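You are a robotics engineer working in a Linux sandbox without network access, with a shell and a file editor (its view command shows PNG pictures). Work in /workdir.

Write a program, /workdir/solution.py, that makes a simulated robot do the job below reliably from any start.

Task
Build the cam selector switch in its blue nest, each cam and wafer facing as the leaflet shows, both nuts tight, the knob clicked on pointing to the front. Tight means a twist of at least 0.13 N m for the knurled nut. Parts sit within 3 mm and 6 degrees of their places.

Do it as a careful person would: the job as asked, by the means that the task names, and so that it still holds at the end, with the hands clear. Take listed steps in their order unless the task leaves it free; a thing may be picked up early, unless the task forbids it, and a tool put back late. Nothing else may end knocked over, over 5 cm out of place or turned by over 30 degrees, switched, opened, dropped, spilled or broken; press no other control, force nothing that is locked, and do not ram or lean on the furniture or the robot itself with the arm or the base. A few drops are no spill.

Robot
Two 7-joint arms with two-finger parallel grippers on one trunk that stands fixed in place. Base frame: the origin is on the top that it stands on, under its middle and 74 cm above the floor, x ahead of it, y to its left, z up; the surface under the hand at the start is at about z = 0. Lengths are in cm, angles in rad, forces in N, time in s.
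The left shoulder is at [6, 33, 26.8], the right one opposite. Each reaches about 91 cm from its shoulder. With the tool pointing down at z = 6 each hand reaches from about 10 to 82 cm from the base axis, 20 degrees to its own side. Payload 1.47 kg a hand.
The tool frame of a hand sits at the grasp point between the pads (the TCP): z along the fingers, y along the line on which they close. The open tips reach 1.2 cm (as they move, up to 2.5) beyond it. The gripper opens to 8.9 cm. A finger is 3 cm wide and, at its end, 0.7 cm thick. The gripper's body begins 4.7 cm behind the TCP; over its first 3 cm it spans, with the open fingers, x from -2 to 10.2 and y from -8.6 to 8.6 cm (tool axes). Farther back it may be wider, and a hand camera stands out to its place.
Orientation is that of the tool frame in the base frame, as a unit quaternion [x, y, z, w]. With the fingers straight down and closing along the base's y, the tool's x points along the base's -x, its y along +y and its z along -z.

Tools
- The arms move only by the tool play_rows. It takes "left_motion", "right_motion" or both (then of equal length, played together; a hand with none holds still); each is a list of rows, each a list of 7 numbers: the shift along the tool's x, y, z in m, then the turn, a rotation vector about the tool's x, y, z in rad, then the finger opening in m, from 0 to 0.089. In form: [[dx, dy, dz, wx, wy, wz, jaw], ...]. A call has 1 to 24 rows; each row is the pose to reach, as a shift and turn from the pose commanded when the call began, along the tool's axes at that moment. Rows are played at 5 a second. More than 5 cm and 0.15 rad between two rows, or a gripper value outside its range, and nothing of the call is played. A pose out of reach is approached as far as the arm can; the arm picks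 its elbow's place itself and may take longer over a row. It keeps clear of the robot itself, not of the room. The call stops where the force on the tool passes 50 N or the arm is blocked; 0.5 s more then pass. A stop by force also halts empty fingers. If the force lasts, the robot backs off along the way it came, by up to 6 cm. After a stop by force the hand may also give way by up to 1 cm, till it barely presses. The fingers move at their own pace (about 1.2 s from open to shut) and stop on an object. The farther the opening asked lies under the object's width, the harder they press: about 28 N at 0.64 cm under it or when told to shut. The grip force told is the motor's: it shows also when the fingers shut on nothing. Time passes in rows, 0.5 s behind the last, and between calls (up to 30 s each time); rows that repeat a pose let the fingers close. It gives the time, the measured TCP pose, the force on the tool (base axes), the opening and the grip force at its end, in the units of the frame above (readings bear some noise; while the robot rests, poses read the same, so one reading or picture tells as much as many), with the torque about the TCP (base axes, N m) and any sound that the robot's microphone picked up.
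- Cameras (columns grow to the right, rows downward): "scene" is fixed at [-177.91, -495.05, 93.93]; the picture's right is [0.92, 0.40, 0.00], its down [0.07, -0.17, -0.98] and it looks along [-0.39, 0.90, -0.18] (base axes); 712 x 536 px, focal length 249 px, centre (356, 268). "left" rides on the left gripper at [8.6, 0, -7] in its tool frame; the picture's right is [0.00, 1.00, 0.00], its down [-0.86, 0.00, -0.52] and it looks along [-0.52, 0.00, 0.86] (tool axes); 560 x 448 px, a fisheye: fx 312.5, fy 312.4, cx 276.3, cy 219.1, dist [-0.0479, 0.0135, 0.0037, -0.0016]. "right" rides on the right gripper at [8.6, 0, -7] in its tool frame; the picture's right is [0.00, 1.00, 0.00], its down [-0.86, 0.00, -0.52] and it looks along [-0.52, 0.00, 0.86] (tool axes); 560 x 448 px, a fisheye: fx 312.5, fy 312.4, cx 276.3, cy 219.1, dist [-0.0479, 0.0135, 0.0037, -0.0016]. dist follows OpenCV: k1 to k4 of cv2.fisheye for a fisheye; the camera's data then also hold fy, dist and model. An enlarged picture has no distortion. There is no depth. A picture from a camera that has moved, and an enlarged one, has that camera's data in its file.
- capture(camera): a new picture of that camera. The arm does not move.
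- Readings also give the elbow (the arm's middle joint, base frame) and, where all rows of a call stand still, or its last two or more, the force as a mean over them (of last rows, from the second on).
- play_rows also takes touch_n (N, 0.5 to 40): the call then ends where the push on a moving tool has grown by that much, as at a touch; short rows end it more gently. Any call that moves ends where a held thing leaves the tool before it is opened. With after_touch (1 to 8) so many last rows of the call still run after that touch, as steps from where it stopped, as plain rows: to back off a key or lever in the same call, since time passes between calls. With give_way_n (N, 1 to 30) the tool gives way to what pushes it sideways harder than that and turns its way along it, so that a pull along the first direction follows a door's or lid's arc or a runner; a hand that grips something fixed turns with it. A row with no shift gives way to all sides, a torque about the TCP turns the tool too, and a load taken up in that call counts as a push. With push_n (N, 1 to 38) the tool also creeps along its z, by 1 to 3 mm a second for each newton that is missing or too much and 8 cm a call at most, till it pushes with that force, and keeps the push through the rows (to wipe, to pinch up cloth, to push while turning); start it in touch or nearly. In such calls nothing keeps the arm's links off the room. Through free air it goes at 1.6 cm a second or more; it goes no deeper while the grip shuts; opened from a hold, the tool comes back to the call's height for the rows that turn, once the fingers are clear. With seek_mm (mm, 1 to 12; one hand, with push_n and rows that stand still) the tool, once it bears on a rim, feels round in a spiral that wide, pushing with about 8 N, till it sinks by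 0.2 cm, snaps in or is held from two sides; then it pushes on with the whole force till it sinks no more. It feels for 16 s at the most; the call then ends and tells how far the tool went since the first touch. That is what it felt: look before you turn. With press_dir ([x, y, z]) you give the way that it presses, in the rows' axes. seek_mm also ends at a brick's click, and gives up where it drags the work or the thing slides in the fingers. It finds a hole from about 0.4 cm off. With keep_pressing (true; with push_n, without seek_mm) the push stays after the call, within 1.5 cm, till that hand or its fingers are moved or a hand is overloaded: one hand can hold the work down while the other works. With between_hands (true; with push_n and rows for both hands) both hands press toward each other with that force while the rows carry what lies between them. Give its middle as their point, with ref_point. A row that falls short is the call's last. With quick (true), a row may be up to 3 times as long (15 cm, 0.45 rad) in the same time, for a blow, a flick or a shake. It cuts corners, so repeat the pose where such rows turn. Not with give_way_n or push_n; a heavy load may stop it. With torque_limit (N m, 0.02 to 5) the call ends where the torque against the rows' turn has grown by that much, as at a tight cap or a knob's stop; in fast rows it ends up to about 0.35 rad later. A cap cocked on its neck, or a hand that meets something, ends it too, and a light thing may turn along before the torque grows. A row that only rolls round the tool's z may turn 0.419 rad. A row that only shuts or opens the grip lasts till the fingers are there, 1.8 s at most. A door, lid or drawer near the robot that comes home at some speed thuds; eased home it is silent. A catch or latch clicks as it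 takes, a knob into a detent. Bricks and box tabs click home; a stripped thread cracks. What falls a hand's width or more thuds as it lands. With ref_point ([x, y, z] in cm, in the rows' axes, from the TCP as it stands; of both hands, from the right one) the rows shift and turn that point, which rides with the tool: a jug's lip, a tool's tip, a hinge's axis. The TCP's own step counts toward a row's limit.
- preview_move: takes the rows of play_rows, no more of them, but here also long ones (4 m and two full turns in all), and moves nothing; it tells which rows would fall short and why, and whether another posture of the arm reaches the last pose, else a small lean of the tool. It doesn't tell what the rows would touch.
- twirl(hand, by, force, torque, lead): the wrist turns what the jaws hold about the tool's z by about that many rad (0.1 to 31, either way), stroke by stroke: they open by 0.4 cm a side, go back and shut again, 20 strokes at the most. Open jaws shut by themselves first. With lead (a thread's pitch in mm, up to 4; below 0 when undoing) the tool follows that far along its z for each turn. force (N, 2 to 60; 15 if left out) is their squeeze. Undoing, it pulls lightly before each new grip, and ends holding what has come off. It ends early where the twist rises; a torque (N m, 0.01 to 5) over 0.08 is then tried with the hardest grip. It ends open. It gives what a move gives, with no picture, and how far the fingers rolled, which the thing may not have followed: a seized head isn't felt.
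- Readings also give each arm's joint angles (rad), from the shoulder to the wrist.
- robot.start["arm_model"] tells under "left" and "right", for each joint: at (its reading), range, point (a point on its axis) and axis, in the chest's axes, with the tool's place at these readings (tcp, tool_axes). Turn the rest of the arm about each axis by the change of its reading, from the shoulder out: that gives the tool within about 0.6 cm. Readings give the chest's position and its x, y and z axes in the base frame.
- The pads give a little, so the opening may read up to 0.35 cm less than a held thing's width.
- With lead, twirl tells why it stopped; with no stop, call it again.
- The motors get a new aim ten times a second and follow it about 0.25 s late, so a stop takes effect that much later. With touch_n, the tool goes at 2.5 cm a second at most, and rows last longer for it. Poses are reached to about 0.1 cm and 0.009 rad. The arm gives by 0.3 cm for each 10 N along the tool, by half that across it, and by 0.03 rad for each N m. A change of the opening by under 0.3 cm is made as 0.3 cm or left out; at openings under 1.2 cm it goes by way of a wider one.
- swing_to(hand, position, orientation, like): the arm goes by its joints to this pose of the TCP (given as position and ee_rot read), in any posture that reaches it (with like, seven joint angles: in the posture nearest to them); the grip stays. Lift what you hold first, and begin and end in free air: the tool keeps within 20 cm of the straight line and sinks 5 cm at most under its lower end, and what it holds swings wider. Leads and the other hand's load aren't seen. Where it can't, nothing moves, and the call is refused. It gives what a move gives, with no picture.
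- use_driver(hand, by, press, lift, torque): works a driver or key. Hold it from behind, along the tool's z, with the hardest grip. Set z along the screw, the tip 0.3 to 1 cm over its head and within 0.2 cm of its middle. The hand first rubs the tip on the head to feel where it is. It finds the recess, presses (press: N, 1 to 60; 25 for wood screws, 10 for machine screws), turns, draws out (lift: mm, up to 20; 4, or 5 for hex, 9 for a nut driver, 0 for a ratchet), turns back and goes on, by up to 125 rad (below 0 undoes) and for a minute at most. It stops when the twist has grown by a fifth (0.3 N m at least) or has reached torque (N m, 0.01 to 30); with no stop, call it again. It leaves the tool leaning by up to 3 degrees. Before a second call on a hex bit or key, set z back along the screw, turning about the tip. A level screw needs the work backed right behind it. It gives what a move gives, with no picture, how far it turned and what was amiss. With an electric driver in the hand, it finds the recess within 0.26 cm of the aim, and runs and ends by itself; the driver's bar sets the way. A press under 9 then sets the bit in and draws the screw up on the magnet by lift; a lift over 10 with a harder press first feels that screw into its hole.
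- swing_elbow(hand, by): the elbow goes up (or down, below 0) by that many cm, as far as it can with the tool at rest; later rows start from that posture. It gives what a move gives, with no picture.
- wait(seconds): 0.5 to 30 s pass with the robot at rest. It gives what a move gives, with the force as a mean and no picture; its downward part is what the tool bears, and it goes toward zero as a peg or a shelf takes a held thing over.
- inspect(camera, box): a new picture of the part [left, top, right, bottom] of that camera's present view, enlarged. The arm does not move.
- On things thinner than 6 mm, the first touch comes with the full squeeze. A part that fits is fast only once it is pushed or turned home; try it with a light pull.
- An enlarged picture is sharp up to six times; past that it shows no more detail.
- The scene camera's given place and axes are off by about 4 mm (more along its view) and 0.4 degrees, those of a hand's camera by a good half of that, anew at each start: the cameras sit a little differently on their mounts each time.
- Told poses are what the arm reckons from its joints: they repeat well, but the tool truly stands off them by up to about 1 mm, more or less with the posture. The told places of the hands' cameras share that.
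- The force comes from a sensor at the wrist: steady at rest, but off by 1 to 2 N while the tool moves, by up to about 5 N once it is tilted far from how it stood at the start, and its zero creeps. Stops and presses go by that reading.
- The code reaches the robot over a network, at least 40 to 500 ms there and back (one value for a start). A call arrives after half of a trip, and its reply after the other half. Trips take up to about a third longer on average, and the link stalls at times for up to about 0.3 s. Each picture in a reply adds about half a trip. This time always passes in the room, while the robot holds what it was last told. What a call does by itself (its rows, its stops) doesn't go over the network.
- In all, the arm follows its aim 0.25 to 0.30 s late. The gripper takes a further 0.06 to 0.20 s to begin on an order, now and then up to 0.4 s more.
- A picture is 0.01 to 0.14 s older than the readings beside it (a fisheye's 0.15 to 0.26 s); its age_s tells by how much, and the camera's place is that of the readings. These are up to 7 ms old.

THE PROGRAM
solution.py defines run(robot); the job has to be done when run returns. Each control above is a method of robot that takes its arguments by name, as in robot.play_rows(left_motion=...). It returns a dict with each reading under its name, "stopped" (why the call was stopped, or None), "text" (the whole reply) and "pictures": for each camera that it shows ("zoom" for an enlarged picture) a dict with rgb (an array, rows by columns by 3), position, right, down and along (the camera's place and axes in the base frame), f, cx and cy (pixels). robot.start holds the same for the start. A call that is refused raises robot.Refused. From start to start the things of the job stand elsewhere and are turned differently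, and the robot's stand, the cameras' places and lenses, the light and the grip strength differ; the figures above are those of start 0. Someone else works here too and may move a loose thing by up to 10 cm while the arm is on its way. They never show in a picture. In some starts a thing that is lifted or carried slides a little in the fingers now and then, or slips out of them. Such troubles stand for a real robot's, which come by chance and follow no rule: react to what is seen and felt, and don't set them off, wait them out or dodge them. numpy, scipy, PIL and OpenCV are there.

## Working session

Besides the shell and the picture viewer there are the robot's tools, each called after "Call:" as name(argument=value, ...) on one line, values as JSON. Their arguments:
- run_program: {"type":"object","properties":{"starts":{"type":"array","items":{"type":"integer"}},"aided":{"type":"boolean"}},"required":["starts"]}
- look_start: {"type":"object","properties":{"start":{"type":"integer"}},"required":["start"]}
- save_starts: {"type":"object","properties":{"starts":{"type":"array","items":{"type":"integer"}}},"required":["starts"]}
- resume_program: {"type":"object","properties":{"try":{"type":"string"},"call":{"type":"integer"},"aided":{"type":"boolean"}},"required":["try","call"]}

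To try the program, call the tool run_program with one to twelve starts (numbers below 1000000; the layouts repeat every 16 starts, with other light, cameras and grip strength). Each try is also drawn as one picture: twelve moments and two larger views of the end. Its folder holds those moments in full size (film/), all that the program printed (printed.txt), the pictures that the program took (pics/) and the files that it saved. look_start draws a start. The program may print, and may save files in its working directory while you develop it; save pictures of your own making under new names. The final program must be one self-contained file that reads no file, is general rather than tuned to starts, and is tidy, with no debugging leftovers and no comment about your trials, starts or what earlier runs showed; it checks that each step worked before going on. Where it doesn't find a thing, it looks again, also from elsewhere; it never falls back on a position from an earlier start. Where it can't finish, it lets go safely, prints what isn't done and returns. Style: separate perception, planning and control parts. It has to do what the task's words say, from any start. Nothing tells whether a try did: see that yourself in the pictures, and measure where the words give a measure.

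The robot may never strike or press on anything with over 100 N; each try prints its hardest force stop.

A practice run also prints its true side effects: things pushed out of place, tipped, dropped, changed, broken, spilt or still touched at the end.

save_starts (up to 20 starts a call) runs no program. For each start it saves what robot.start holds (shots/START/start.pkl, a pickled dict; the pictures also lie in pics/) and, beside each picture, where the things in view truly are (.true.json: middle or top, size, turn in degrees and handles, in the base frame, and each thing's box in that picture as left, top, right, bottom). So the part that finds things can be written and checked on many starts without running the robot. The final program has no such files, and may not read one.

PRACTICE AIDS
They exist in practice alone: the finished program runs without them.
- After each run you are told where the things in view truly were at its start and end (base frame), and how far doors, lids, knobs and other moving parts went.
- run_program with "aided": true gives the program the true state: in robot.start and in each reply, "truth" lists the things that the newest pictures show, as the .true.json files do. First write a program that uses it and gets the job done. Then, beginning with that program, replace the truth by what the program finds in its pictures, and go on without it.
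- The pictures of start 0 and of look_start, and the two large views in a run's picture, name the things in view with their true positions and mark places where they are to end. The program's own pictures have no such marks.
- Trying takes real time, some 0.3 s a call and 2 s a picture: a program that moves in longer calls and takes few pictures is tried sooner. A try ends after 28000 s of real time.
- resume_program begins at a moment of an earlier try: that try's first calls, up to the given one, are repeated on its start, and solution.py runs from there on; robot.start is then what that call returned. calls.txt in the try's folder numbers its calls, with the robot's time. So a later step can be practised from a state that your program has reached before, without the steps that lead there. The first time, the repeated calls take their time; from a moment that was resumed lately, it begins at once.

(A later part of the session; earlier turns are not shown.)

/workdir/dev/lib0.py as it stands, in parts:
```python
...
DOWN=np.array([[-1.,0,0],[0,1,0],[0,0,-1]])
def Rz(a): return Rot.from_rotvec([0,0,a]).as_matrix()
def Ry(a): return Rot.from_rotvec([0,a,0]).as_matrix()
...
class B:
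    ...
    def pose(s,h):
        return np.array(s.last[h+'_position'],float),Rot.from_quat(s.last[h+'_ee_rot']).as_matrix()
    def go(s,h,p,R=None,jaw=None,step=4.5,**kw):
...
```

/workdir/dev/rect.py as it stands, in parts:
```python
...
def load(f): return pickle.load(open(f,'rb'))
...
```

View /tmp/m1.png

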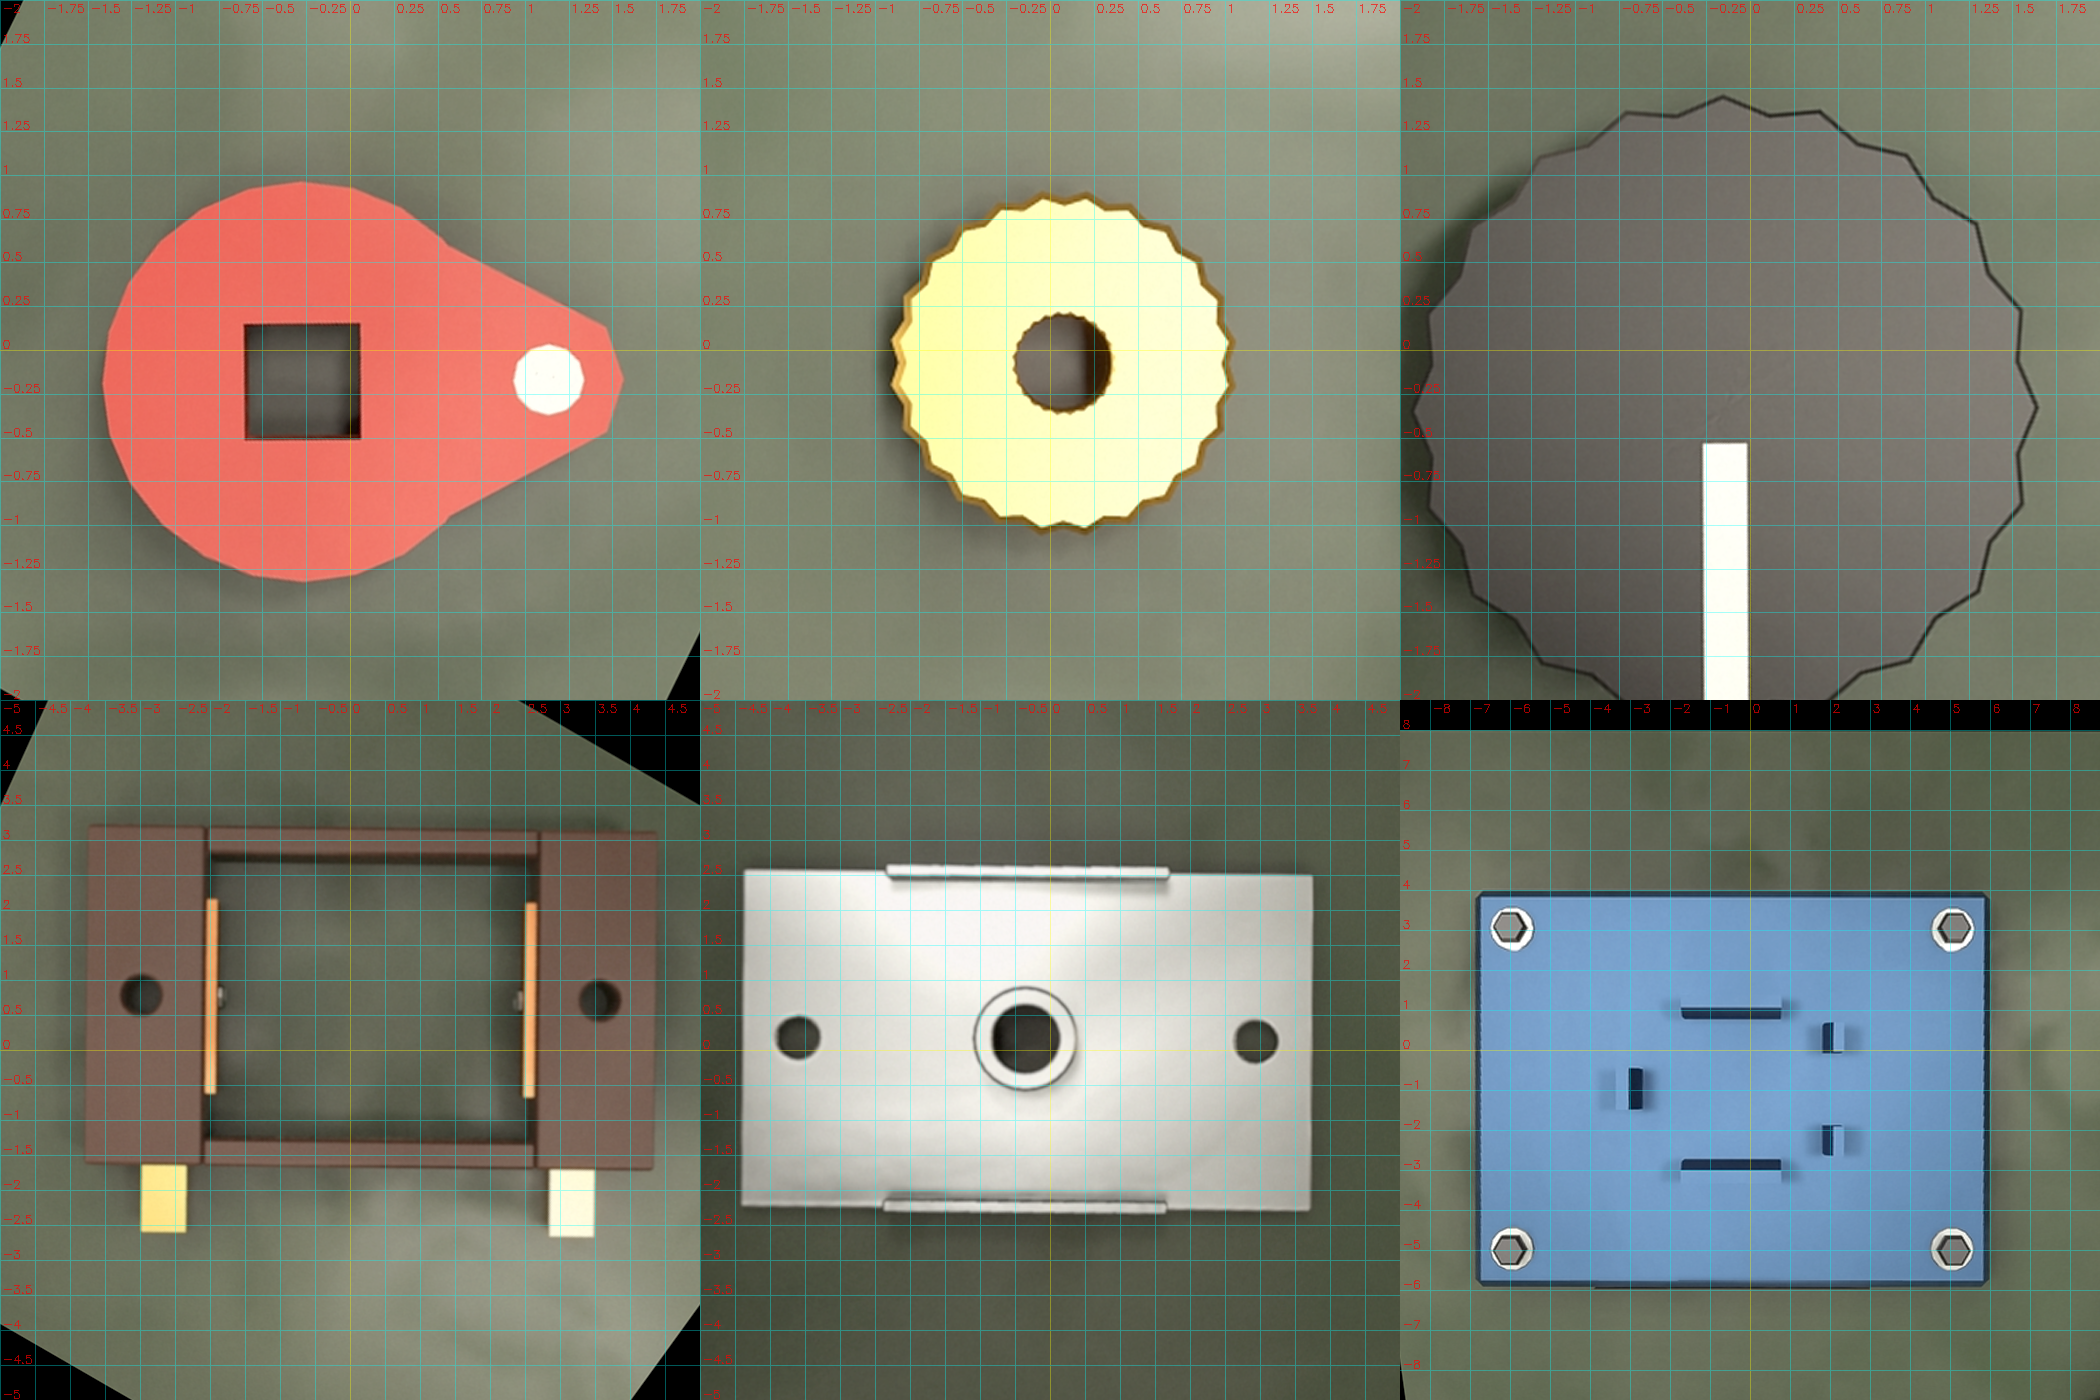

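```bash
cd /workdir; cat > dev/kin0.py <<'E'
class Kin:
    def __init__(s,start,h):
        m=start['arm_model'][h]; C=np.array(start['chest axes']).T; c=np.array(start['chest position'])
        s.at=np.array(m['at']); s.rng=np.array(m['range'])
        s.pt=np.array(m['point'])@C.T+c; ax=np.array(m['axis'])@C.T; s.ax=ax/np.linalg.norm(ax,axis=1)[:,None]
        s.tcp=C@np.array(m['tcp'])+c; s.R=Rot.from_matrix(C@np.array(m['tool_axes']).T).as_matrix()
    def fk(s,q):
        R=np.eye(3); t=np.zeros(3); P=[];A=[]
        Rs=Rot.from_rotvec(s.ax*(np.array(q)-s.at)[:,None]).as_matrix()
        for i in range(7):
            P.append(R@s.pt[i]+t); A.append(R@s.ax[i])
            t=t+R@(s.pt[i]-Rs[i]@s.pt[i]); R=R@Rs[i]
        return R@s.tcp+t,R@s.R,np.array(P),np.array(A)
    def ik(s,p,R,q3=0.0):
        q=np.array([0,-0.3,q3,1.5,0,1.3,0.0])
        # aim joint 1
        for it in range(60):
            pp,RR,P,A=s.fk(q)
            e=np.r_[(p-pp)/30,Rot.from_matrix(R@RR.T).as_rotvec()]
            if np.linalg.norm(e)<1e-5: break
            J=np.vstack([np.cross(A,pp-P).T/30,A.T]); J[:,2]=0
            dq=J.T@np.linalg.solve(J@J.T+1e-4*np.eye(6),e)
            q=q+dq*min(1,0.5/np.abs(dq).max())
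        q[6]=(q[6]+np.pi)%(2*np.pi)-np.pi
        return q,np.linalg.norm(e)
E
cat > /tmp/c.py <<'E'
import sys; sys.path.insert(0,'/workdir/dev')
from lib0 import *
exec(open('/workdir/dev/kin0.py').read())
np.set_printoptions(precision=3,suppress=True)
st=pickle.load(open('shots/0/start.pkl','rb'))
for h in('left','right'):
    K=Kin(st,h)
    print(h,K.fk(np.zeros(7)))
    for p in[[30,0,10],[30,-33,3],[19,-33,3],[15,-33,3],[30,33,3]]:
        print(p,K.ik(np.array(p,float),DOWN))
E
python3 /tmp/c.py
```

```text
left (array([ -4.064,  32.999, 115.025]), array([[-1.   , -0.001,  0.   ],
       [ 0.001, -1.   , -0.   ],
       [ 0.   , -0.   ,  1.   ]]), array([[  6.023,  33.008,  26.79 ],
       [  6.023,  33.008,  26.79 ],
       [  6.025,  33.004,  56.096],
       [ 11.279,  33.003,  56.094],
       [  3.535,  33.001,  90.345],
       [  3.535,  33.001,  90.345],
       [ -4.063,  33.006, 100.045]]), array([[ 0.   ,  0.   , -1.   ],
       [ 0.   ,  1.   ,  0.   ],
       [-0.   ,  0.   , -1.   ],
       [ 0.   ,  1.   ,  0.   ],
       [-0.   ,  0.   , -1.   ],
       [ 0.001,  1.   ,  0.   ],
       [-0.   ,  0.   , -1.   ]]))
[30, 0, 10] (array([ 0.942,  0.004,  0.   ,  2.445,  0.   ,  0.693, -2.199]), np.float64(3.04374415446979e-08))
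[30, -33, 3] (array([ 1.222,  1.092,  0.   ,  0.929, -0.   ,  1.12 , -1.919]), np.float64(7.898924920651636e-06))
[19, -33, 3] (array([ 1.376,  0.939,  0.   ,  1.209, -0.   ,  0.994, -1.765]), np.float64(4.754440381133818e-06))
[15, -33, 3] (array([ 1.435,  0.911,  0.   ,  1.259, -0.   ,  0.971, -1.706]), np.float64(6.5119920608714445e-06))
[30, 33, 3] (array([ 0.   , -0.311,  0.   ,  3.057,  0.   ,  0.396, -3.141]), np.float64(9.195753801029174e-08))
right (array([ -4.101, -32.971, 115.025]), array([[-1.   , -0.001, -0.   ],
       [ 0.001, -1.   ,  0.   ],
       [-0.   ,  0.   ,  1.   ]]), array([[  5.997, -32.992,  26.79 ],
       [  5.997, -32.992,  26.79 ],
       [  5.994, -32.994,  56.093],
       [ 11.248, -32.99 ,  56.092],
       [  3.49 , -32.988,  90.346],
       [  3.49 , -32.988,  90.346],
       [ -4.106, -32.979, 100.045]]), array([[ 0.,  0.,  1.],
       [ 0.,  1.,  0.],
       [-0., -0.,  1.],
       [ 0.,  1., -0.],
       [-0.,  0.,  1.],
       [ 0.,  1., -0.],
       [-0.,  0.,  1.]]))
[30, 0, 10] (array([ 0.942,  0.004,  0.   ,  2.445, -0.   ,  0.693, -2.2  ]), np.float64(7.064901286039881e-08))
[30, -33, 3] (array([ 0.   , -0.311,  0.   ,  3.057, -0.   ,  0.396,  3.141]), np.float64(9.212572821583918e-08))
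[19, -33, 3] (array([-0.   , -1.681,  0.   ,  3.506, -0.   ,  1.316,  3.141]), np.float64(9.594234180914943e-06))
[15, -33, 3] (array([-0.   , -2.045,  0.   ,  3.564, -0.   ,  1.634,  3.141]), np.float64(0.12987493134489056))
[30, 33, 3] (array([ 1.222,  1.092,  0.   ,  0.93 ,  0.   ,  1.12 , -1.92 ]), np.float64(3.4841677299749033e-06))
```

```bash
cd /workdir; cat > dev/kin0.py <<'E'
def rz(a):
    a=np.asarray(a,float); c,s=np.cos(a),np.sin(a); z=np.zeros_like(a)
    return np.stack([c,-s,z,s,c,z,z,z,z+1],-1).reshape(a.shape+(3,3))
def ry(a):
    a=np.asarray(a,float); c,s=np.cos(a),np.sin(a); z=np.zeros_like(a)
    return np.stack([c,z,s,z,z+1,z,-s,z,c],-1).reshape(a.shape+(3,3))
def wrap(a): return (a+np.pi)%(2*np.pi)-np.pi
class Kin:
    UP=np.array([5.25,0,29.3]); FORE=np.array([-7.75,0,34.25]); HAND=np.array([-7.6,0,24.68])
    def __init__(s,start,h):
        m=start['arm_model'][h]
        s.S=np.array(start['chest position'])+m['point'][0]; s.rng=np.array(m['range'])
        g=np.sign(m['axis'][0][2]); s.sign=np.array([g,1,g,1,g,1,g])
    def frames(s,q):
        q=np.atleast_2d(q)*s.sign; R=[rz(q[:,0])]
        for i in range(1,7): R.append(R[-1]@(ry if i%2 else rz)(q[:,i]))
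        E=s.S+R[2]@s.UP; W=E+R[3]@s.FORE; T=W+R[5]@s.HAND
        return R,E,W,T,R[6]@np.diag([-1.,-1,1])
    def ik(s,p,Rt,n=180):
        q7=np.linspace(-3.0,3.0,n)
        R6=Rt@np.diag([-1.,-1,1])@rz(-q7)
        v=p-R6@s.HAND-s.S
        a,b=np.linalg.norm(s.UP),np.linalg.norm(s.FORE)
        c=((v**2).sum(1)-a*a-b*b)/(2*a*b)
        q4=np.arccos(np.clip(c,-1,1))+np.arctan2(s.UP[0],s.UP[2])-np.arctan2(s.FORE[0],s.FORE[2])
        v4=ry(-q4)@s.UP+s.FORE; v6=np.einsum('nji,nj->ni',R6,v)
        sn=-v6[:,1]/v4[:,0]; ok=(np.abs(c)<1)&(np.abs(sn)<1); out=[]
        for q5 in(np.arcsin(np.clip(sn,-1,1)),np.pi-np.arcsin(np.clip(sn,-1,1))):
            q6=np.arctan2(v4[:,0]*np.cos(q5),v4[:,2])-np.arctan2(v6[:,0],v6[:,2])
            R3=R6@ry(-q6)@rz(-q5)@ry(-q4)
            for g in(1,-1):
                q=np.c_[np.arctan2(g*R3[:,1,2],g*R3[:,0,2]),g*np.arccos(np.clip(R3[:,2,2],-1,1)),np.arctan2(g*R3[:,2,1],-g*R3[:,2,0]),q4,wrap(q5),wrap(q6),q7]
                out.append(q[ok]*s.sign)
        q=np.vstack(out)
        return q[((q>s.rng[:,0])&(q<s.rng[:,1])).all(1)]
    def margin(s,q): return np.minimum(q-s.rng[:,0],s.rng[:,1]-q).min(-1)
E
cat > /tmp/c.py <<'E'
import sys; sys.path.insert(0,'/workdir/dev')
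from lib0 import *
exec(open('/workdir/dev/kin0.py').read())
np.set_printoptions(precision=2,suppress=True,linewidth=150)
st=pickle.load(open('shots/0/start.pkl','rb'))
for h in('left','right'):
    K=Kin(st,h); print(K.frames(st[h+'_joint angles'])[1:],st[h+'_position'],st[h+'_elbow'])
for p,yaw in[([30,-4,10],0),([19.3,-32,2.7],np.pi),([26,-33,2.7],np.pi)]:
    q=K.ik(np.array(p),Rz(yaw)@DOWN,40); R,E,W,T,Rt=K.frames(q)
    print(p,len(q),np.abs(T-p).max())
    for a,e,w in zip(q,E,W):
        if e[2]>40 and K.margin(a)>0.1: print(a,e,w,K.margin(a).round(2))
E
python3 /tmp/c.py
```

```text
(array([[ 3.9 , 36.04, 56.33]]), array([[31.83, 14.77, 55.41]]), array([[37.87, 10.1 , 30.74]]), array([[[-1., -0.,  0.],
        [-0.,  1., -0.],
        [-0., -0., -1.]]])) [37.84, 10.13, 30.74] [3.91, 35.99, 56.28]
(array([[  1.76, -46.23,  53.11]]), array([[ 28.48, -24.43,  59.78]]), array([[ 34.08, -19.27,  35.1 ]]), array([[[-1., -0.,  0.],
        [-0.,  1.,  0.],
        [-0.,  0., -1.]]])) [34.07, -19.32, 35.12] [1.7, -46.2, 53.11]
[30, -4, 10] 50 2.1316282072803006e-14
[ 2.59  0.6  -1.71  2.5   0.78  0.91 -2.85] [ -4.72 -20.28  51.47] [22.73 -6.21 34.68] 0.21
[ 2.67  0.4  -1.78  2.53  0.57  0.79 -2.69] [ -1.07 -23.65  54.15] [23.15 -7.3  34.68] 0.36
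[ 2.82  0.26 -1.92  2.54  0.37  0.72 -2.54] [  2.2  -26.53  55.6 ] [23.74 -8.31 34.68] 0.24
[-1.99  0.1   2.87  2.56 -0.04  0.68 -2.23] [  8.19 -31.58  56.44] [ 25.34 -10.    34.68] 0.19
[-1.23  0.18  2.1   2.55 -0.25  0.7  -2.08] [ 11.2  -34.03  56.08] [ 26.32 -10.65  34.68] 0.61
[-0.99  0.31  1.85  2.54 -0.45  0.75 -1.92] [ 14.42 -36.58  55.12] [ 27.38 -11.13  34.68] 0.62
[-0.88  0.48  1.75  2.52 -0.66  0.83 -1.77] [ 18.06 -39.36  53.25] [ 28.5  -11.45  34.68] 0.64
[-0.8   0.69  1.7   2.49 -0.87  0.97 -1.62] [ 22.36 -42.43  49.81] [ 29.66 -11.59  34.68] 0.67
[-0.74  1.01  1.71  2.46 -1.1   1.22 -1.46] [ 27.6  -45.52  43.  ] [ 30.83 -11.55  34.68] 0.7
[-0.55 -0.6   1.43  2.5   0.78  0.91 -2.85] [ -4.72 -20.28  51.47] [22.73 -6.21 34.68] 0.21
[-0.47 -0.4   1.36  2.53  0.57  0.79 -2.69] [ -1.07 -23.65  54.15] [23.15 -7.3  34.68] 0.36
[-0.32 -0.26  1.22  2.54  0.37  0.72 -2.54] [  2.2  -26.53  55.6 ] [23.74 -8.31 34.68] 0.52
[ 0.05 -0.14  0.84  2.55  0.16  0.69 -2.38] [  5.24 -29.12  56.29] [24.48 -9.22 34.68] 0.61
[ 1.15 -0.1  -0.27  2.56 -0.04  0.68 -2.23] [  8.19 -31.58  56.44] [ 25.34 -10.    34.68] 0.6
[ 1.91 -0.18 -1.05  2.55 -0.25  0.7  -2.08] [ 11.2  -34.03  56.08] [ 26.32 -10.65  34.68] 0.61
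[ 2.15 -0.31 -1.29  2.54 -0.45  0.75 -1.92] [ 14.42 -36.58  55.12] [ 27.38 -11.13  34.68] 0.62
[ 2.27 -0.48 -1.4   2.52 -0.66  0.83 -1.77] [ 18.06 -39.36  53.25] [ 28.5  -11.45  34.68] 0.64
[ 2.34 -0.69 -1.44  2.49 -0.87  0.97 -1.62] [ 22.36 -42.43  49.81] [ 29.66 -11.59  34.68] 0.67
[ 2.41 -1.01 -1.43  2.46 -1.1   1.22 -1.46] [ 27.6  -45.52  43.  ] [ 30.83 -11.55  34.68] 0.65
[ 1.87  0.93 -1.46  2.09 -2.11 -1.19 -0.08] [ 3.92 -8.67 43.83] [37.58 -4.58 34.68] 0.47
[ 1.81  0.74 -1.3   2.06 -2.29 -1.04  0.08] [  5.98 -11.68  47.57] [37.58 -3.42 34.68] 0.62
[ 1.72  0.6  -1.13  2.03 -2.47 -0.95  0.23] [  7.99 -14.15  49.75] [37.4  -2.26 34.68] 0.59
[ 1.59  0.49 -0.93  2.01 -2.63 -0.89  0.38] [  9.9  -16.23  51.08] [37.04 -1.15 34.68] 0.42
[ 1.42  0.42 -0.68  1.99 -2.79 -0.85  0.54] [ 11.71 -18.03  51.88] [36.52 -0.1  34.68] 0.26
[ 1.2   0.37 -0.4   1.98 -2.95 -0.82  0.69] [ 13.45 -19.64  52.33] [35.85  0.85 34.68] 0.1
[ 0.43  0.4   0.56  1.99  2.86 -0.84  1.15] [ 18.79 -23.98  52.12] [33.08  2.95 34.68] 0.19
[ 0.24  0.46  0.83  2.    2.7  -0.87  1.31] [ 20.81 -25.4   51.48] [31.98  3.34 34.68] 0.35
[ 0.09  0.55  1.04  2.02  2.54 -0.92  1.46] [ 23.06 -26.87  50.41] [30.83  3.55 34.68] 0.52
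[-0.02  0.67  1.23  2.05  2.37 -1.    1.62] [ 25.67 -28.38  48.65] [29.66  3.59 34.68] 0.66
[-0.09  0.84  1.39  2.08  2.19 -1.11  1.77] [ 28.77 -29.88  45.72] [28.5   3.45 34.68] 0.54
[-0.13  1.09  1.55  2.11  1.99 -1.31  1.92] [ 32.43 -31.15  40.38] [27.38  3.13 34.68] 0.35
[-1.27 -0.93  1.68  2.09 -2.11 -1.19 -0.08] [ 3.92 -8.67 43.83] [37.58 -4.58 34.68] 0.47
[-1.33 -0.74  1.84  2.06 -2.29 -1.04  0.08] [  5.98 -11.68  47.57] [37.58 -3.42 34.68] 0.62
[-1.42 -0.6   2.01  2.03 -2.47 -0.95  0.23] [  7.99 -14.15  49.75] [37.4  -2.26 34.68] 0.59
[-1.55 -0.49  2.22  2.01 -2.63 -0.89  0.38] [  9.9  -16.23  51.08] [37.04 -1.15 34.68] 0.42
[-1.73 -0.42  2.46  1.99 -2.79 -0.85  0.54] [ 11.71 -18.03  51.88] [36.52 -0.1  34.68] 0.26
[-1.95 -0.37  2.75  1.98 -2.95 -0.82  0.69] [ 13.45 -19.64  52.33] [35.85  0.85 34.68] 0.1
[-2.71 -0.4  -2.58  1.99  2.86 -0.84  1.15] [ 18.79 -23.98  52.12] [33.08  2.95 34.68] 0.19
[-2.9  -0.46 -2.32  2.    2.7  -0.87  1.31] [ 20.81 -25.4   51.48] [31.98  3.34 34.68] 0.15
[19.3, -32, 2.7] 44 2.842170943040401e-14
[-2.36  0.17  2.56  2.92  2.89 -0.38 -2.69] [  7.59 -35.48  56.41] [ 26.15 -28.7   27.38] 0.17
[-2.16  0.2   2.42  2.93  2.78 -0.39 -2.54] [  7.74 -36.65  56.28] [ 25.56 -27.69  27.38] 0.23
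[-2.01  0.25  2.32  2.94  2.68 -0.41 -2.38] [  7.94 -37.94  56.08] [ 24.82 -26.78  27.38] 0.22
[-1.89  0.3   2.24  2.96  2.57 -0.43 -2.23] [  8.23 -39.39  55.78] [ 23.96 -26.    27.38] 0.2
[-1.78  0.36  2.19  2.98  2.45 -0.46 -2.08] [  8.65 -41.08  55.31] [ 22.98 -25.35  27.38] 0.18
[-1.69  0.43  2.13  3.01  2.34 -0.51 -1.92] [  9.28 -43.11  54.59] [ 21.92 -24.87  27.38] 0.15
[-1.6   0.53  2.07  3.04  2.22 -0.58 -1.77] [ 10.24 -45.63  53.4 ] [ 20.8  -24.55  27.38] 0.12
[ 1.75  0.52 -2.07  3.03 -2.22 -0.58  1.92] [  8.3  -19.96  53.45] [ 21.92 -39.13  27.38] 0.12
[ 1.84  0.43 -2.13  3.01 -2.34 -0.51  2.08] [  7.73 -22.58  54.62] [ 22.98 -38.65  27.38] 0.15
[ 1.94  0.35 -2.19  2.98 -2.46 -0.46  2.23] [  7.41 -24.66  55.33] [ 23.96 -38.    27.38] 0.18
[ 2.04  0.29 -2.25  2.96 -2.57 -0.43  2.38] [  7.25 -26.39  55.79] [ 24.82 -37.22  27.38] 0.2
[ 2.16  0.24 -2.32  2.94 -2.68 -0.41  2.54] [  7.19 -27.86  56.09] [ 25.56 -36.31  27.38] 0.22
[ 2.31  0.2  -2.42  2.93 -2.79 -0.39  2.69] [  7.18 -29.15  56.29] [ 26.15 -35.3   27.38] 0.23
[ 2.51  0.17 -2.57  2.92 -2.89 -0.38  2.85] [  7.2  -30.33  56.41] [ 26.57 -34.21  27.38] 0.16
[ 0.79 -0.17 -0.58  2.92  2.89 -0.38 -2.69] [  7.59 -35.48  56.41] [ 26.15 -28.7   27.38] 0.17
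[ 0.98 -0.2  -0.72  2.93  2.78 -0.39 -2.54] [  7.74 -36.65  56.28] [ 25.56 -27.69  27.38] 0.23
[ 1.13 -0.25 -0.82  2.94  2.68 -0.41 -2.38] [  7.94 -37.94  56.08] [ 24.82 -26.78  27.38] 0.22
[ 1.25 -0.3  -0.9   2.96  2.57 -0.43 -2.23] [  8.23 -39.39  55.78] [ 23.96 -26.    27.38] 0.2
[ 1.36 -0.36 -0.96  2.98  2.45 -0.46 -2.08] [  8.65 -41.08  55.31] [ 22.98 -25.35  27.38] 0.18
[ 1.45 -0.43 -1.01  3.01  2.34 -0.51 -1.92] [  9.28 -43.11  54.59] [ 21.92 -24.87  27.38] 0.15
[ 1.54 -0.53 -1.07  3.04  2.22 -0.58 -1.77] [ 10.24 -45.63  53.4 ] [ 20.8  -24.55  27.38] 0.12
[-1.39 -0.52  1.07  3.03 -2.22 -0.58  1.92] [  8.3  -19.96  53.45] [ 21.92 -39.13  27.38] 0.12
[-1.3  -0.43  1.01  3.01 -2.34 -0.51  2.08] [  7.73 -22.58  54.62] [ 22.98 -38.65  27.38] 0.15
[-1.21 -0.35  0.95  2.98 -2.46 -0.46  2.23] [  7.41 -24.66  55.33] [ 23.96 -38.    27.38] 0.18
[-1.1  -0.29  0.89  2.96 -2.57 -0.43  2.38] [  7.25 -26.39  55.79] [ 24.82 -37.22  27.38] 0.2
[-0.98 -0.24  0.82  2.94 -2.68 -0.41  2.54] [  7.19 -27.86  56.09] [ 25.56 -36.31  27.38] 0.22
[-0.83 -0.2   0.72  2.93 -2.79 -0.39  2.69] [  7.18 -29.15  56.29] [ 26.15 -35.3   27.38] 0.23
[-0.63 -0.17  0.57  2.92 -2.89 -0.38  2.85] [  7.2  -30.33  56.41] [ 26.57 -34.21  27.38] 0.16
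[26, -33, 2.7] 56 2.842170943040401e-14
[-0.99  0.11  1.08  2.69  2.91 -0.42 -2.85] [ 12.92 -35.12  55.67] [ 33.27 -30.79  27.38] 0.14
[-1.16  0.15  1.29  2.7   2.79 -0.43 -2.69] [ 12.95 -36.32  55.55] [ 32.85 -29.7   27.38] 0.27
[-1.25  0.2   1.42  2.71  2.66 -0.44 -2.54] [ 13.   -37.64  55.35] [ 32.26 -28.69  27.38] 0.39
[-1.31  0.26  1.52  2.73  2.54 -0.47 -2.38] [ 13.11 -39.14  55.04] [ 31.52 -27.78  27.38] 0.43
[-1.34  0.33  1.58  2.75  2.41 -0.51 -2.23] [ 13.3  -40.93  54.54] [ 30.66 -27.    27.38] 0.41
[-1.35  0.42  1.63  2.78  2.28 -0.56 -2.08] [ 13.63 -43.16  53.71] [ 29.68 -26.35  27.38] 0.38
[-1.36  0.53  1.66  2.81  2.14 -0.65 -1.92] [ 14.23 -46.07  52.24] [ 28.62 -25.87  27.38] 0.35
[-1.35  0.71  1.67  2.84  1.98 -0.79 -1.77] [ 15.3  -50.16  49.26] [ 27.5  -25.55  27.38] 0.32
[-1.32  1.07  1.65  2.88  1.78 -1.11 -1.62] [ 17.37 -56.4   41.24] [ 26.34 -25.41  27.38] 0.28
[ 1.32  1.06 -1.65  2.88 -1.79 -1.1   1.62] [17.38 -9.64 41.34] [ 26.34 -40.59  27.38] 0.28
[ 1.34  0.71 -1.67  2.84 -1.98 -0.79  1.77] [ 15.31 -15.87  49.29] [ 27.5  -40.45  27.38] 0.32
[ 1.35  0.53 -1.66  2.81 -2.14 -0.64  1.92] [ 14.24 -19.94  52.25] [ 28.62 -40.13  27.38] 0.35
[ 1.35  0.42 -1.63  2.78 -2.28 -0.56  2.08] [ 13.64 -22.85  53.71] [ 29.68 -39.65  27.38] 0.38
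[ 1.34  0.33 -1.58  2.75 -2.41 -0.51  2.23] [ 13.3  -25.07  54.54] [ 30.66 -39.    27.38] 0.41
[ 1.31  0.26 -1.52  2.73 -2.54 -0.47  2.38] [ 13.11 -26.85  55.04] [ 31.52 -38.22  27.38] 0.43
[ 1.25  0.2  -1.42  2.71 -2.67 -0.44  2.54] [ 13.01 -28.36  55.35] [ 32.26 -37.31  27.38] 0.39
[ 1.16  0.15 -1.29  2.7  -2.79 -0.43  2.69] [ 12.95 -29.68  55.55] [ 32.85 -36.3   27.38] 0.27
[ 0.99  0.11 -1.08  2.69 -2.91 -0.42  2.85] [ 12.92 -30.87  55.67] [ 33.27 -35.21  27.38] 0.14
[ 2.15 -0.11 -2.06  2.69  2.91 -0.42 -2.85] [ 12.92 -35.12  55.67] [ 33.27 -30.79  27.38] 0.14
[ 1.98 -0.15 -1.85  2.7   2.79 -0.43 -2.69] [ 12.95 -36.32  55.55] [ 32.85 -29.7   27.38] 0.27
[ 1.89 -0.2  -1.72  2.71  2.66 -0.44 -2.54] [ 13.   -37.64  55.35] [ 32.26 -28.69  27.38] 0.39
[ 1.84 -0.26 -1.63  2.73  2.54 -0.47 -2.38] [ 13.11 -39.14  55.04] [ 31.52 -27.78  27.38] 0.43
[ 1.8  -0.33 -1.56  2.75  2.41 -0.51 -2.23] [ 13.3  -40.93  54.54] [ 30.66 -27.    27.38] 0.41
[ 1.79 -0.42 -1.51  2.78  2.28 -0.56 -2.08] [ 13.63 -43.16  53.71] [ 29.68 -26.35  27.38] 0.38
[ 1.79 -0.53 -1.48  2.81  2.14 -0.65 -1.92] [ 14.23 -46.07  52.24] [ 28.62 -25.87  27.38] 0.35
[ 1.8  -0.71 -1.47  2.84  1.98 -0.79 -1.77] [ 15.3  -50.16  49.26] [ 27.5  -25.55  27.38] 0.32
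[ 1.82 -1.07 -1.49  2.88  1.78 -1.11 -1.62] [ 17.37 -56.4   41.24] [ 26.34 -25.41  27.38] 0.28
[-1.82 -1.06  1.49  2.88 -1.79 -1.1   1.62] [17.38 -9.64 41.34] [ 26.34 -40.59  27.38] 0.28
[-1.8  -0.71  1.47  2.84 -1.98 -0.79  1.77] [ 15.31 -15.87  49.29] [ 27.5  -40.45  27.38] 0.32
[-1.79 -0.53  1.48  2.81 -2.14 -0.64  1.92] [ 14.24 -19.94  52.25] [ 28.62 -40.13  27.38] 0.35
[-1.79 -0.42  1.51  2.78 -2.28 -0.56  2.08] [ 13.64 -22.85  53.71] [ 29.68 -39.65  27.38] 0.38
[-1.81 -0.33  1.56  2.75 -2.41 -0.51  2.23] [ 13.3  -25.07  54.54] [ 30.66 -39.    27.38] 0.41
[-1.84 -0.26  1.63  2.73 -2.54 -0.47  2.38] [ 13.11 -26.85  55.04] [ 31.52 -38.22  27.38] 0.43
[-1.89 -0.2   1.72  2.71 -2.67 -0.44  2.54] [ 13.01 -28.36  55.35] [ 32.26 -37.31  27.38] 0.39
[-1.98 -0.15  1.85  2.7  -2.79 -0.43  2.69] [ 12.95 -29.68  55.55] [ 32.85 -36.3   27.38] 0.27
[-2.15 -0.11  2.06  2.69 -2.91 -0.42  2.85] [ 12.92 -30.87  55.67] [ 33.27 -35.21  27.38] 0.14
```

```bash
cd /workdir; cat dev/lib0.py dev/kin0.py > solution.py; cat >> solution.py <<'E'
np.set_printoptions(precision=2,suppress=True,linewidth=150)
def prev(b,h,p,R,jaw=0.04):
    p0,R0=b.pose(h)
    d=R0.T@(np.array(p)-p0); w=Rot.from_matrix(R0.T@R).as_rotvec()
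    return b.r.preview_move(**{h+'_motion':[list(d/100)+list(w)+[jaw]]})['text']
def swing(b,h,K,p,R,flip):
    q=K.ik(np.array(p,float),R); _,E,W,T,_=K.frames(q)
    cost=-np.minimum(K.margin(q),0.4)*30-E[:,2]+100*((np.abs(q[:,4])>1.57)!=flip)+np.abs(q[:,2])+np.abs(q[:,0])
    q=q[np.argmin(cost)]; t0=b.last['clock']
    try:
        b.last=b.r.swing_to(hand=h,position=list(map(float,p)),orientation=list(Rot.from_matrix(R).as_quat()),like=list(q))
        print('swing',p,q,np.array(b.last[h+'_joint angles']),b.last[h+'_position'],'t',round(b.last['clock']-t0,1),b.last['stopped'],[l for l in b.last['text'].split('\n') if not l.startswith(('left_','right_','chest','clock'))])
    except b.r.Refused as e: print('refused',p,q,e)
def run(robot):
    b=B(robot); d=np.radians; h='right'; K=Kin(robot.start,h)
    b.go('left',[35,45,35],DOWN,jaw=4)
    b.go(h,b.pose(h)[0],jaw=4)
    swing(b,h,K,[31,-4,20],Rz(-1.57)@DOWN,False)
    for z in(14,20,14,20):
        b.go(h,[31,-4,z]); print(np.array(b.last[h+'_joint angles']),b.last[h+'_position'])
    swing(b,h,K,[31,-4,20],Rz(1.57)@DOWN,False)
    swing(b,h,K,[31,-4,20],Rz(0)@DOWN,True)
    for z in(14,20,14,20):
        b.go(h,[31,-4,z]); print(np.array(b.last[h+'_joint angles']),b.last[h+'_position'])
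    swing(b,h,K,[24,-33,14],Rz(d(135))@DOWN,True)
    for p in([22,-33,8],[20,-33,6],[24,-33,14]):
        b.go(h,p); print(np.array(b.last[h+'_joint angles']),b.last[h+'_position'])
    for yaw in(180,150,120,90,60,0):
        print('yaw',yaw)
        for lean in(0,0.2,0.35,0.5,0.7):
            out=''
            for r in(8,9,10,11,12,13,14,16):
                sg=-1 if yaw>=90 else 1
                R=Rz(d(yaw))@Ry(sg*lean)@DOWN if yaw!=90 else Ry(lean)@Rz(d(yaw))@DOWN
                p=np.array([6+r,-33,0.3+1.2*np.sin(lean)])-R[:,2]*2.3
                t=prev(b,h,p,R)
                out+=' Y' if 'every row' in t else ' a' if 'another posture' in t else ' -'
            print('  lean',lean,out)
E
```

```text
(no output)
```

Call:
run_program(starts=[0], aided=true)

```text
start 0: the program ran to its end; ended at 58 s after 257 calls; force stops 0; side effects: none; picture: runs/006_start0/film.png
truly, at the start (base frame, cm): oven thermostat middle [14.8, -2.4, 5.1], turned -31.0 degrees; red switch cam middle [31.9, -17.7, 0.5], turned 26.0 degrees; contact wafer middle [15.1, 20.1, 0.5], turned -85.0 degrees; yellow switch cam middle [35.0, -32.6, 0.5], turned -46.0 degrees; contact wafer middle [41.6, 20.5, 0.5], turned -60.0 degrees; blue switch cam middle [19.3, -32.1, 0.5], turned -85.0 degrees; contact wafer middle [25.4, 42.2, 0.5], turned -139.0 degrees; green switch cam middle [30.4, -26.4, 0.5], turned -168.0 degrees; contact wafer middle [44.8, 40.4, 0.5], turned -109.0 degrees; selector front plate middle [29.9, 13.3, 0.7], turned 180.0 degrees; knurled nut middle [21.5, -13.0, 0.6], turned -128.0 degrees; knurled nut middle [44.2, -19.5, 0.6], turned -96.0 degrees; selector knob middle [25.1, -43.4, 1.0], turned 48.0 degrees; selector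 switch leaflet middle [60.2, -8.8, 13.3], turned -90.0 degrees
truly, at the end (base frame, cm): oven thermostat middle [14.8, -2.4, 5.1], turned -31.0 degrees; red switch cam middle [31.9, -17.7, 0.5], turned 26.0 degrees; contact wafer middle [15.1, 20.1, 0.5], turned -85.0 degrees; yellow switch cam middle [35.0, -32.6, 0.5], turned -46.0 degrees; contact wafer middle [41.6, 20.5, 0.5], turned -60.0 degrees; blue switch cam middle [19.3, -32.1, 0.5], turned -85.0 degrees; contact wafer middle [25.4, 42.2, 0.5], turned -139.0 degrees; green switch cam middle [30.4, -26.4, 0.5], turned -168.0 degrees; contact wafer middle [44.8, 40.4, 0.5], turned -109.0 degrees; selector front plate middle [29.9, 13.3, 0.7], turned 180.0 degrees; knurled nut middle [21.5, -13.0, 0.6], turned -128.0 degrees; knurled nut middle [44.2, -19.5, 0.6], turned -96.0 degrees; selector knob middle [25.1, -43.4, 1.0], turned 48.0 degrees; selector switch leaflet middle [60.2, -8.8, 13.3], turned -90.0 degrees
swing [31, -4, 20] [ 0.82 -0.26  0.03  2.39  0.01  1.01 -0.72] [ 0.84 -0.26  0.02  2.39  0.    1.01 -0.71] [31.01, -3.96, 20.0] t 2.7 None []
[ 0.83 -0.16  0.03  2.49  0.    0.82 -0.71] [30.99, -3.99, 14.04]
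[ 0.83 -0.26  0.03  2.4   0.01  1.   -0.72] [31.02, -4.06, 19.99]
[ 0.82 -0.16  0.04  2.49  0.01  0.82 -0.72] [30.97, -3.97, 14.01]
[ 0.81 -0.26  0.04  2.4   0.01  1.   -0.72] [30.97, -4.03, 19.93]
swing [31, -4, 20] [ 0.86 -0.26  0.    2.39  0.    1.01  2.43] [ 0.8  -0.26  0.06  2.4   0.02  1.    2.42] [30.98, -4.0, 19.95] t 4.3 None []
swing [31, -4, 20] [-0.05  0.47  1.21  1.85  2.66 -1.16  1.32] [-0.04  0.45  1.19  1.85  2.68 -1.15  1.31] [30.97, -4.0, 20.01] t 4.1 None []
[ 0.03  0.52  1.1   1.95  2.6  -1.01  1.38] [31.04, -4.01, 14.02]
[-0.04  0.45  1.18  1.85  2.69 -1.15  1.3 ] [30.97, -3.99, 19.99]
[ 0.03  0.51  1.09  1.95  2.61 -1.01  1.37] [31.04, -4.05, 13.98]
[-0.04  0.44  1.17  1.85  2.7  -1.14  1.3 ] [30.94, -4.03, 19.98]
swing [24, -33, 14] [ 1.08 -0.56 -0.76  2.7   2.66 -0.93 -1.66] [ 1.08 -0.57 -0.77  2.7   2.65 -0.93 -1.65] [23.99, -33.05, 13.98] t 4.1 None []
[ 1.11 -0.46 -0.83  2.84  2.61 -0.7  -1.6 ] [21.99, -33.01, 7.96]
[ 1.08 -0.45 -0.78  2.92  2.59 -0.62 -1.54] [19.98, -32.96, 6.08]
[ 1.1  -0.58 -0.78  2.7   2.65 -0.94 -1.63] [24.03, -32.97, 13.97]
yaw 180
  lean 0  - - - - - Y Y Y
  lean 0.2  - - - Y Y Y Y Y
  lean 0.35  - Y Y Y Y Y Y Y
  lean 0.5  - Y Y Y Y Y Y Y
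  lean 0.7  - Y Y Y Y Y Y Y
yaw 150
  lean 0  - - - - - Y Y Y
  lean 0.2  - - - Y Y Y Y Y
  lean 0.35  - - - Y Y Y Y Y
  lean 0.5  - - Y Y Y Y Y Y
  lean 0.7  - - Y Y Y Y Y Y
yaw 120
  lean 0  - - - - - - Y Y
  lean 0.2  - - - - - Y Y Y
  lean 0.35  - - - - Y Y Y Y
  lean 0.5  - - - Y Y Y Y Y
  lean 0.7  - - - Y Y Y Y Y
yaw 90
  lean 0  - - - - - - - Y
  lean 0.2  - - - - - - Y Y
  lean 0.35  - - - - Y Y Y Y
  lean 0.5  - - - Y Y Y Y Y
  lean 0.7  - - - Y Y Y Y Y
yaw 60
  lean 0  - - - - - - - Y
  lean 0.2  - - - - - a Y Y
  lean 0.35  - - - - a Y Y Y
  lean 0.5  - - - a Y Y Y Y
  lean 0.7  - - - Y Y Y Y Y
yaw 0
  lean 0  - - - - - - - -
  lean 0.2  - - - - - - - Y
  lean 0.35  - - - - - - Y Y
  lean 0.5  - - - - Y Y Y Y
  lean 0.7  - a Y Y Y Y Y Y
```

```bash
cd /workdir; python3 - <<'E'
s=open('solution.py').read()
s=s[:s.index('def run(robot)')]
s+='''
def run(robot):
    b=B(robot); d=np.radians; h='right'; K=Kin(robot.start,h)
    b.go('left',[35,45,35],DOWN,jaw=4)
    b.go(h,b.pose(h)[0],jaw=4)
    swing(b,h,K,[31,-4,15],DOWN,False)
    def step(v,n=1,rep=0):
        rows=[list(np.array(v)/100*(k+1)/n)+[0,0,0,0.04] for k in range(n)]
        r=robot.play_rows(right_motion=rows+rows[-1:]*rep)
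        b.last=r
        print(v,r['right_position'],r['right_ee_rot'],r['right_force'],r['clock'])
    for k in range(4): step([0,0,0])
    for k in range(10): step([0.02,0,0])
    for k in range(8): step([-0.02,0,0])
    for k in range(8): step([0,0.02,0])
    for k in range(8): step([0,0,0.2],2)
    for k in range(3): step([0,0,0],1,5)
    r=robot.wait(seconds=2); print(r['right_position'])
    r=robot.capture(camera='right'); print({k:v for k,v in r['pictures']['right'].items() if k!='rgb'},r.keys())
'''
open('solution.py','w').write(s)
E
```

```text
(no output)
```

Call:
run_program(starts=[0], aided=true)

```text
start 0: the program ran to its end; ended at 47 s after 46 calls; force stops 0; side effects: none; picture: runs/007_start0/film.png
truly, at the start (base frame, cm): oven thermostat middle [14.8, -2.4, 5.1], turned -31.0 degrees; red switch cam middle [31.9, -17.7, 0.5], turned 26.0 degrees; contact wafer middle [15.1, 20.1, 0.5], turned -85.0 degrees; yellow switch cam middle [35.0, -32.6, 0.5], turned -46.0 degrees; contact wafer middle [41.6, 20.5, 0.5], turned -60.0 degrees; blue switch cam middle [19.3, -32.1, 0.5], turned -85.0 degrees; contact wafer middle [25.4, 42.2, 0.5], turned -139.0 degrees; green switch cam middle [30.4, -26.4, 0.5], turned -168.0 degrees; contact wafer middle [44.8, 40.4, 0.5], turned -109.0 degrees; selector front plate middle [29.9, 13.3, 0.7], turned 180.0 degrees; knurled nut middle [21.5, -13.0, 0.6], turned -128.0 degrees; knurled nut middle [44.2, -19.5, 0.6], turned -96.0 degrees; selector knob middle [25.1, -43.4, 1.0], turned 48.0 degrees; selector switch leaflet middle [60.2, -8.8, 13.3], turned -90.0 degrees
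truly, at the end (base frame, cm): oven thermostat middle [14.8, -2.4, 5.1], turned -31.0 degrees; red switch cam middle [31.9, -17.7, 0.5], turned 26.0 degrees; contact wafer middle [15.1, 20.1, 0.5], turned -85.0 degrees; yellow switch cam middle [35.0, -32.6, 0.5], turned -46.0 degrees; contact wafer middle [41.6, 20.5, 0.5], turned -60.0 degrees; blue switch cam middle [19.3, -32.1, 0.5], turned -85.0 degrees; contact wafer middle [25.4, 42.2, 0.5], turned -139.0 degrees; green switch cam middle [30.4, -26.4, 0.5], turned -168.0 degrees; contact wafer middle [44.8, 40.4, 0.5], turned -109.0 degrees; selector front plate middle [29.9, 13.3, 0.7], turned 180.0 degrees; knurled nut middle [21.5, -13.0, 0.6], turned -128.0 degrees; knurled nut middle [44.2, -19.5, 0.6], turned -96.0 degrees; selector knob middle [25.1, -43.4, 1.0], turned 48.0 degrees; selector switch leaflet middle [60.2, -8.8, 13.3], turned -90.0 degrees
.0, 0.002] [0.2, 0.0, -0.1] 18.5
[-0.02, 0, 0] [30.77, -4.01, 14.97] [0.0, 1.0, 0.0, 0.002] [0.2, -0.2, -0.1] 19.3
[-0.02, 0, 0] [30.83, -3.93, 14.98] [-0.001, 1.0, -0.001, 0.002] [0.3, 0.2, 0.2] 20.1
[-0.02, 0, 0] [30.87, -3.93, 14.98] [0.0, 1.0, 0.0, 0.002] [0.0, -0.2, -0.2] 20.9
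[-0.02, 0, 0] [30.87, -3.93, 14.98] [0.0, 1.0, 0.0, 0.002] [0.1, -0.3, -0.1] 21.8
[-0.02, 0, 0] [30.87, -3.93, 14.98] [0.0, 1.0, 0.0, 0.002] [0.2, -0.1, 0.1] 22.6
[-0.02, 0, 0] [30.93, -4.06, 14.99] [0.0, 1.0, 0.0, 0.002] [0.0, -0.1, 0.2] 23.4
[-0.02, 0, 0] [30.93, -4.05, 14.99] [0.0, 1.0, 0.0, 0.002] [0.2, 0.0, 0.2] 24.3
[0, 0.02, 0] [30.93, -4.05, 14.99] [0.0, 1.0, 0.0, 0.002] [0.2, 0.1, 0.1] 25.1
[0, 0.02, 0] [31.02, -4.0, 14.99] [0.0, 1.0, 0.0, 0.002] [0.2, -0.2, 0.0] 25.9
[0, 0.02, 0] [30.99, -3.9, 14.97] [0.0, 1.0, 0.0, 0.002] [0.1, -0.5, 0.0] 26.7
[0, 0.02, 0] [30.99, -3.91, 14.97] [0.0, 1.0, 0.0, 0.002] [0.2, -0.4, 0.0] 27.5
[0, 0.02, 0] [30.99, -3.91, 14.97] [0.0, 1.0, 0.0, 0.002] [0.2, -0.4, 0.0] 28.4
[0, 0.02, 0] [30.99, -3.91, 14.97] [0.0, 1.0, 0.0, 0.002] [0.3, -0.5, 0.0] 29.2
[0, 0.02, 0] [30.99, -3.91, 14.97] [0.0, 1.0, 0.0, 0.002] [0.3, -0.1, -0.1] 30.0
[0, 0.02, 0] [30.92, -3.82, 14.98] [0.0, 1.0, 0.0, 0.002] [0.3, -0.3, 0.0] 30.8
[0, 0, 0.2] [30.92, -3.82, 14.75] [0.0, 1.0, -0.001, 0.002] [0.1, -0.2, 0.0] 31.9
[0, 0, 0.2] [30.9, -3.83, 14.64] [0.0, 1.0, -0.001, 0.002] [0.3, 0.0, 0.0] 32.9
[0, 0, 0.2] [30.95, -3.79, 14.41] [0.0, 1.0, -0.001, 0.002] [0.0, -0.3, 0.3] 33.9
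[0, 0, 0.2] [31.03, -3.87, 14.2] [0.0, 1.0, -0.001, 0.002] [0.0, -0.2, -0.2] 34.9
[0, 0, 0.2] [30.9, -3.87, 13.99] [0.0, 1.0, -0.001, 0.002] [0.1, 0.1, 0.0] 35.9
[0, 0, 0.2] [30.96, -3.85, 13.77] [0.0, 1.0, -0.001, 0.002] [0.0, -0.2, 0.0] 37.0
[0, 0, 0.2] [30.95, -3.85, 13.55] [0.0, 1.0, -0.001, 0.002] [0.1, 0.0, 0.0] 38.0
[0, 0, 0.2] [30.95, -3.86, 13.44] [0.0, 1.0, -0.001, 0.002] [0.0, -0.3, -0.2] 39.0
[0, 0, 0] [30.95, -3.88, 13.36] [0.0, 1.0, -0.001, 0.002] [0.2, -0.3, -0.4] 40.8
[0, 0, 0] [30.95, -3.88, 13.37] [0.0, 1.0, 0.0, 0.002] [0.2, -0.3, -0.2] 42.6
[0, 0, 0] [30.95, -3.88, 13.37] [0.0, 1.0, 0.0, 0.002] [-0.1, -0.4, -0.4] 44.5
[30.95, -3.88, 13.37]
{'position': array([22.34, -3.82, 20.44]), 'right': array([-0.,  1.,  0.]), 'down': array([0.85, 0.  , 0.52]), 'along': array([ 0.52,  0.  , -0.85]), 'f': 312.5, 'cx': 276.3, 'cy': 219.1, 'fy': 312.4, 'dist': array([-0.05,  0.01,  0.  , -0.  ]), 'model': 'fisheye', 'age_s': 0.238} dict_keys(['stopped', 'text', 'taken', 'truth', 'pictures'])
```

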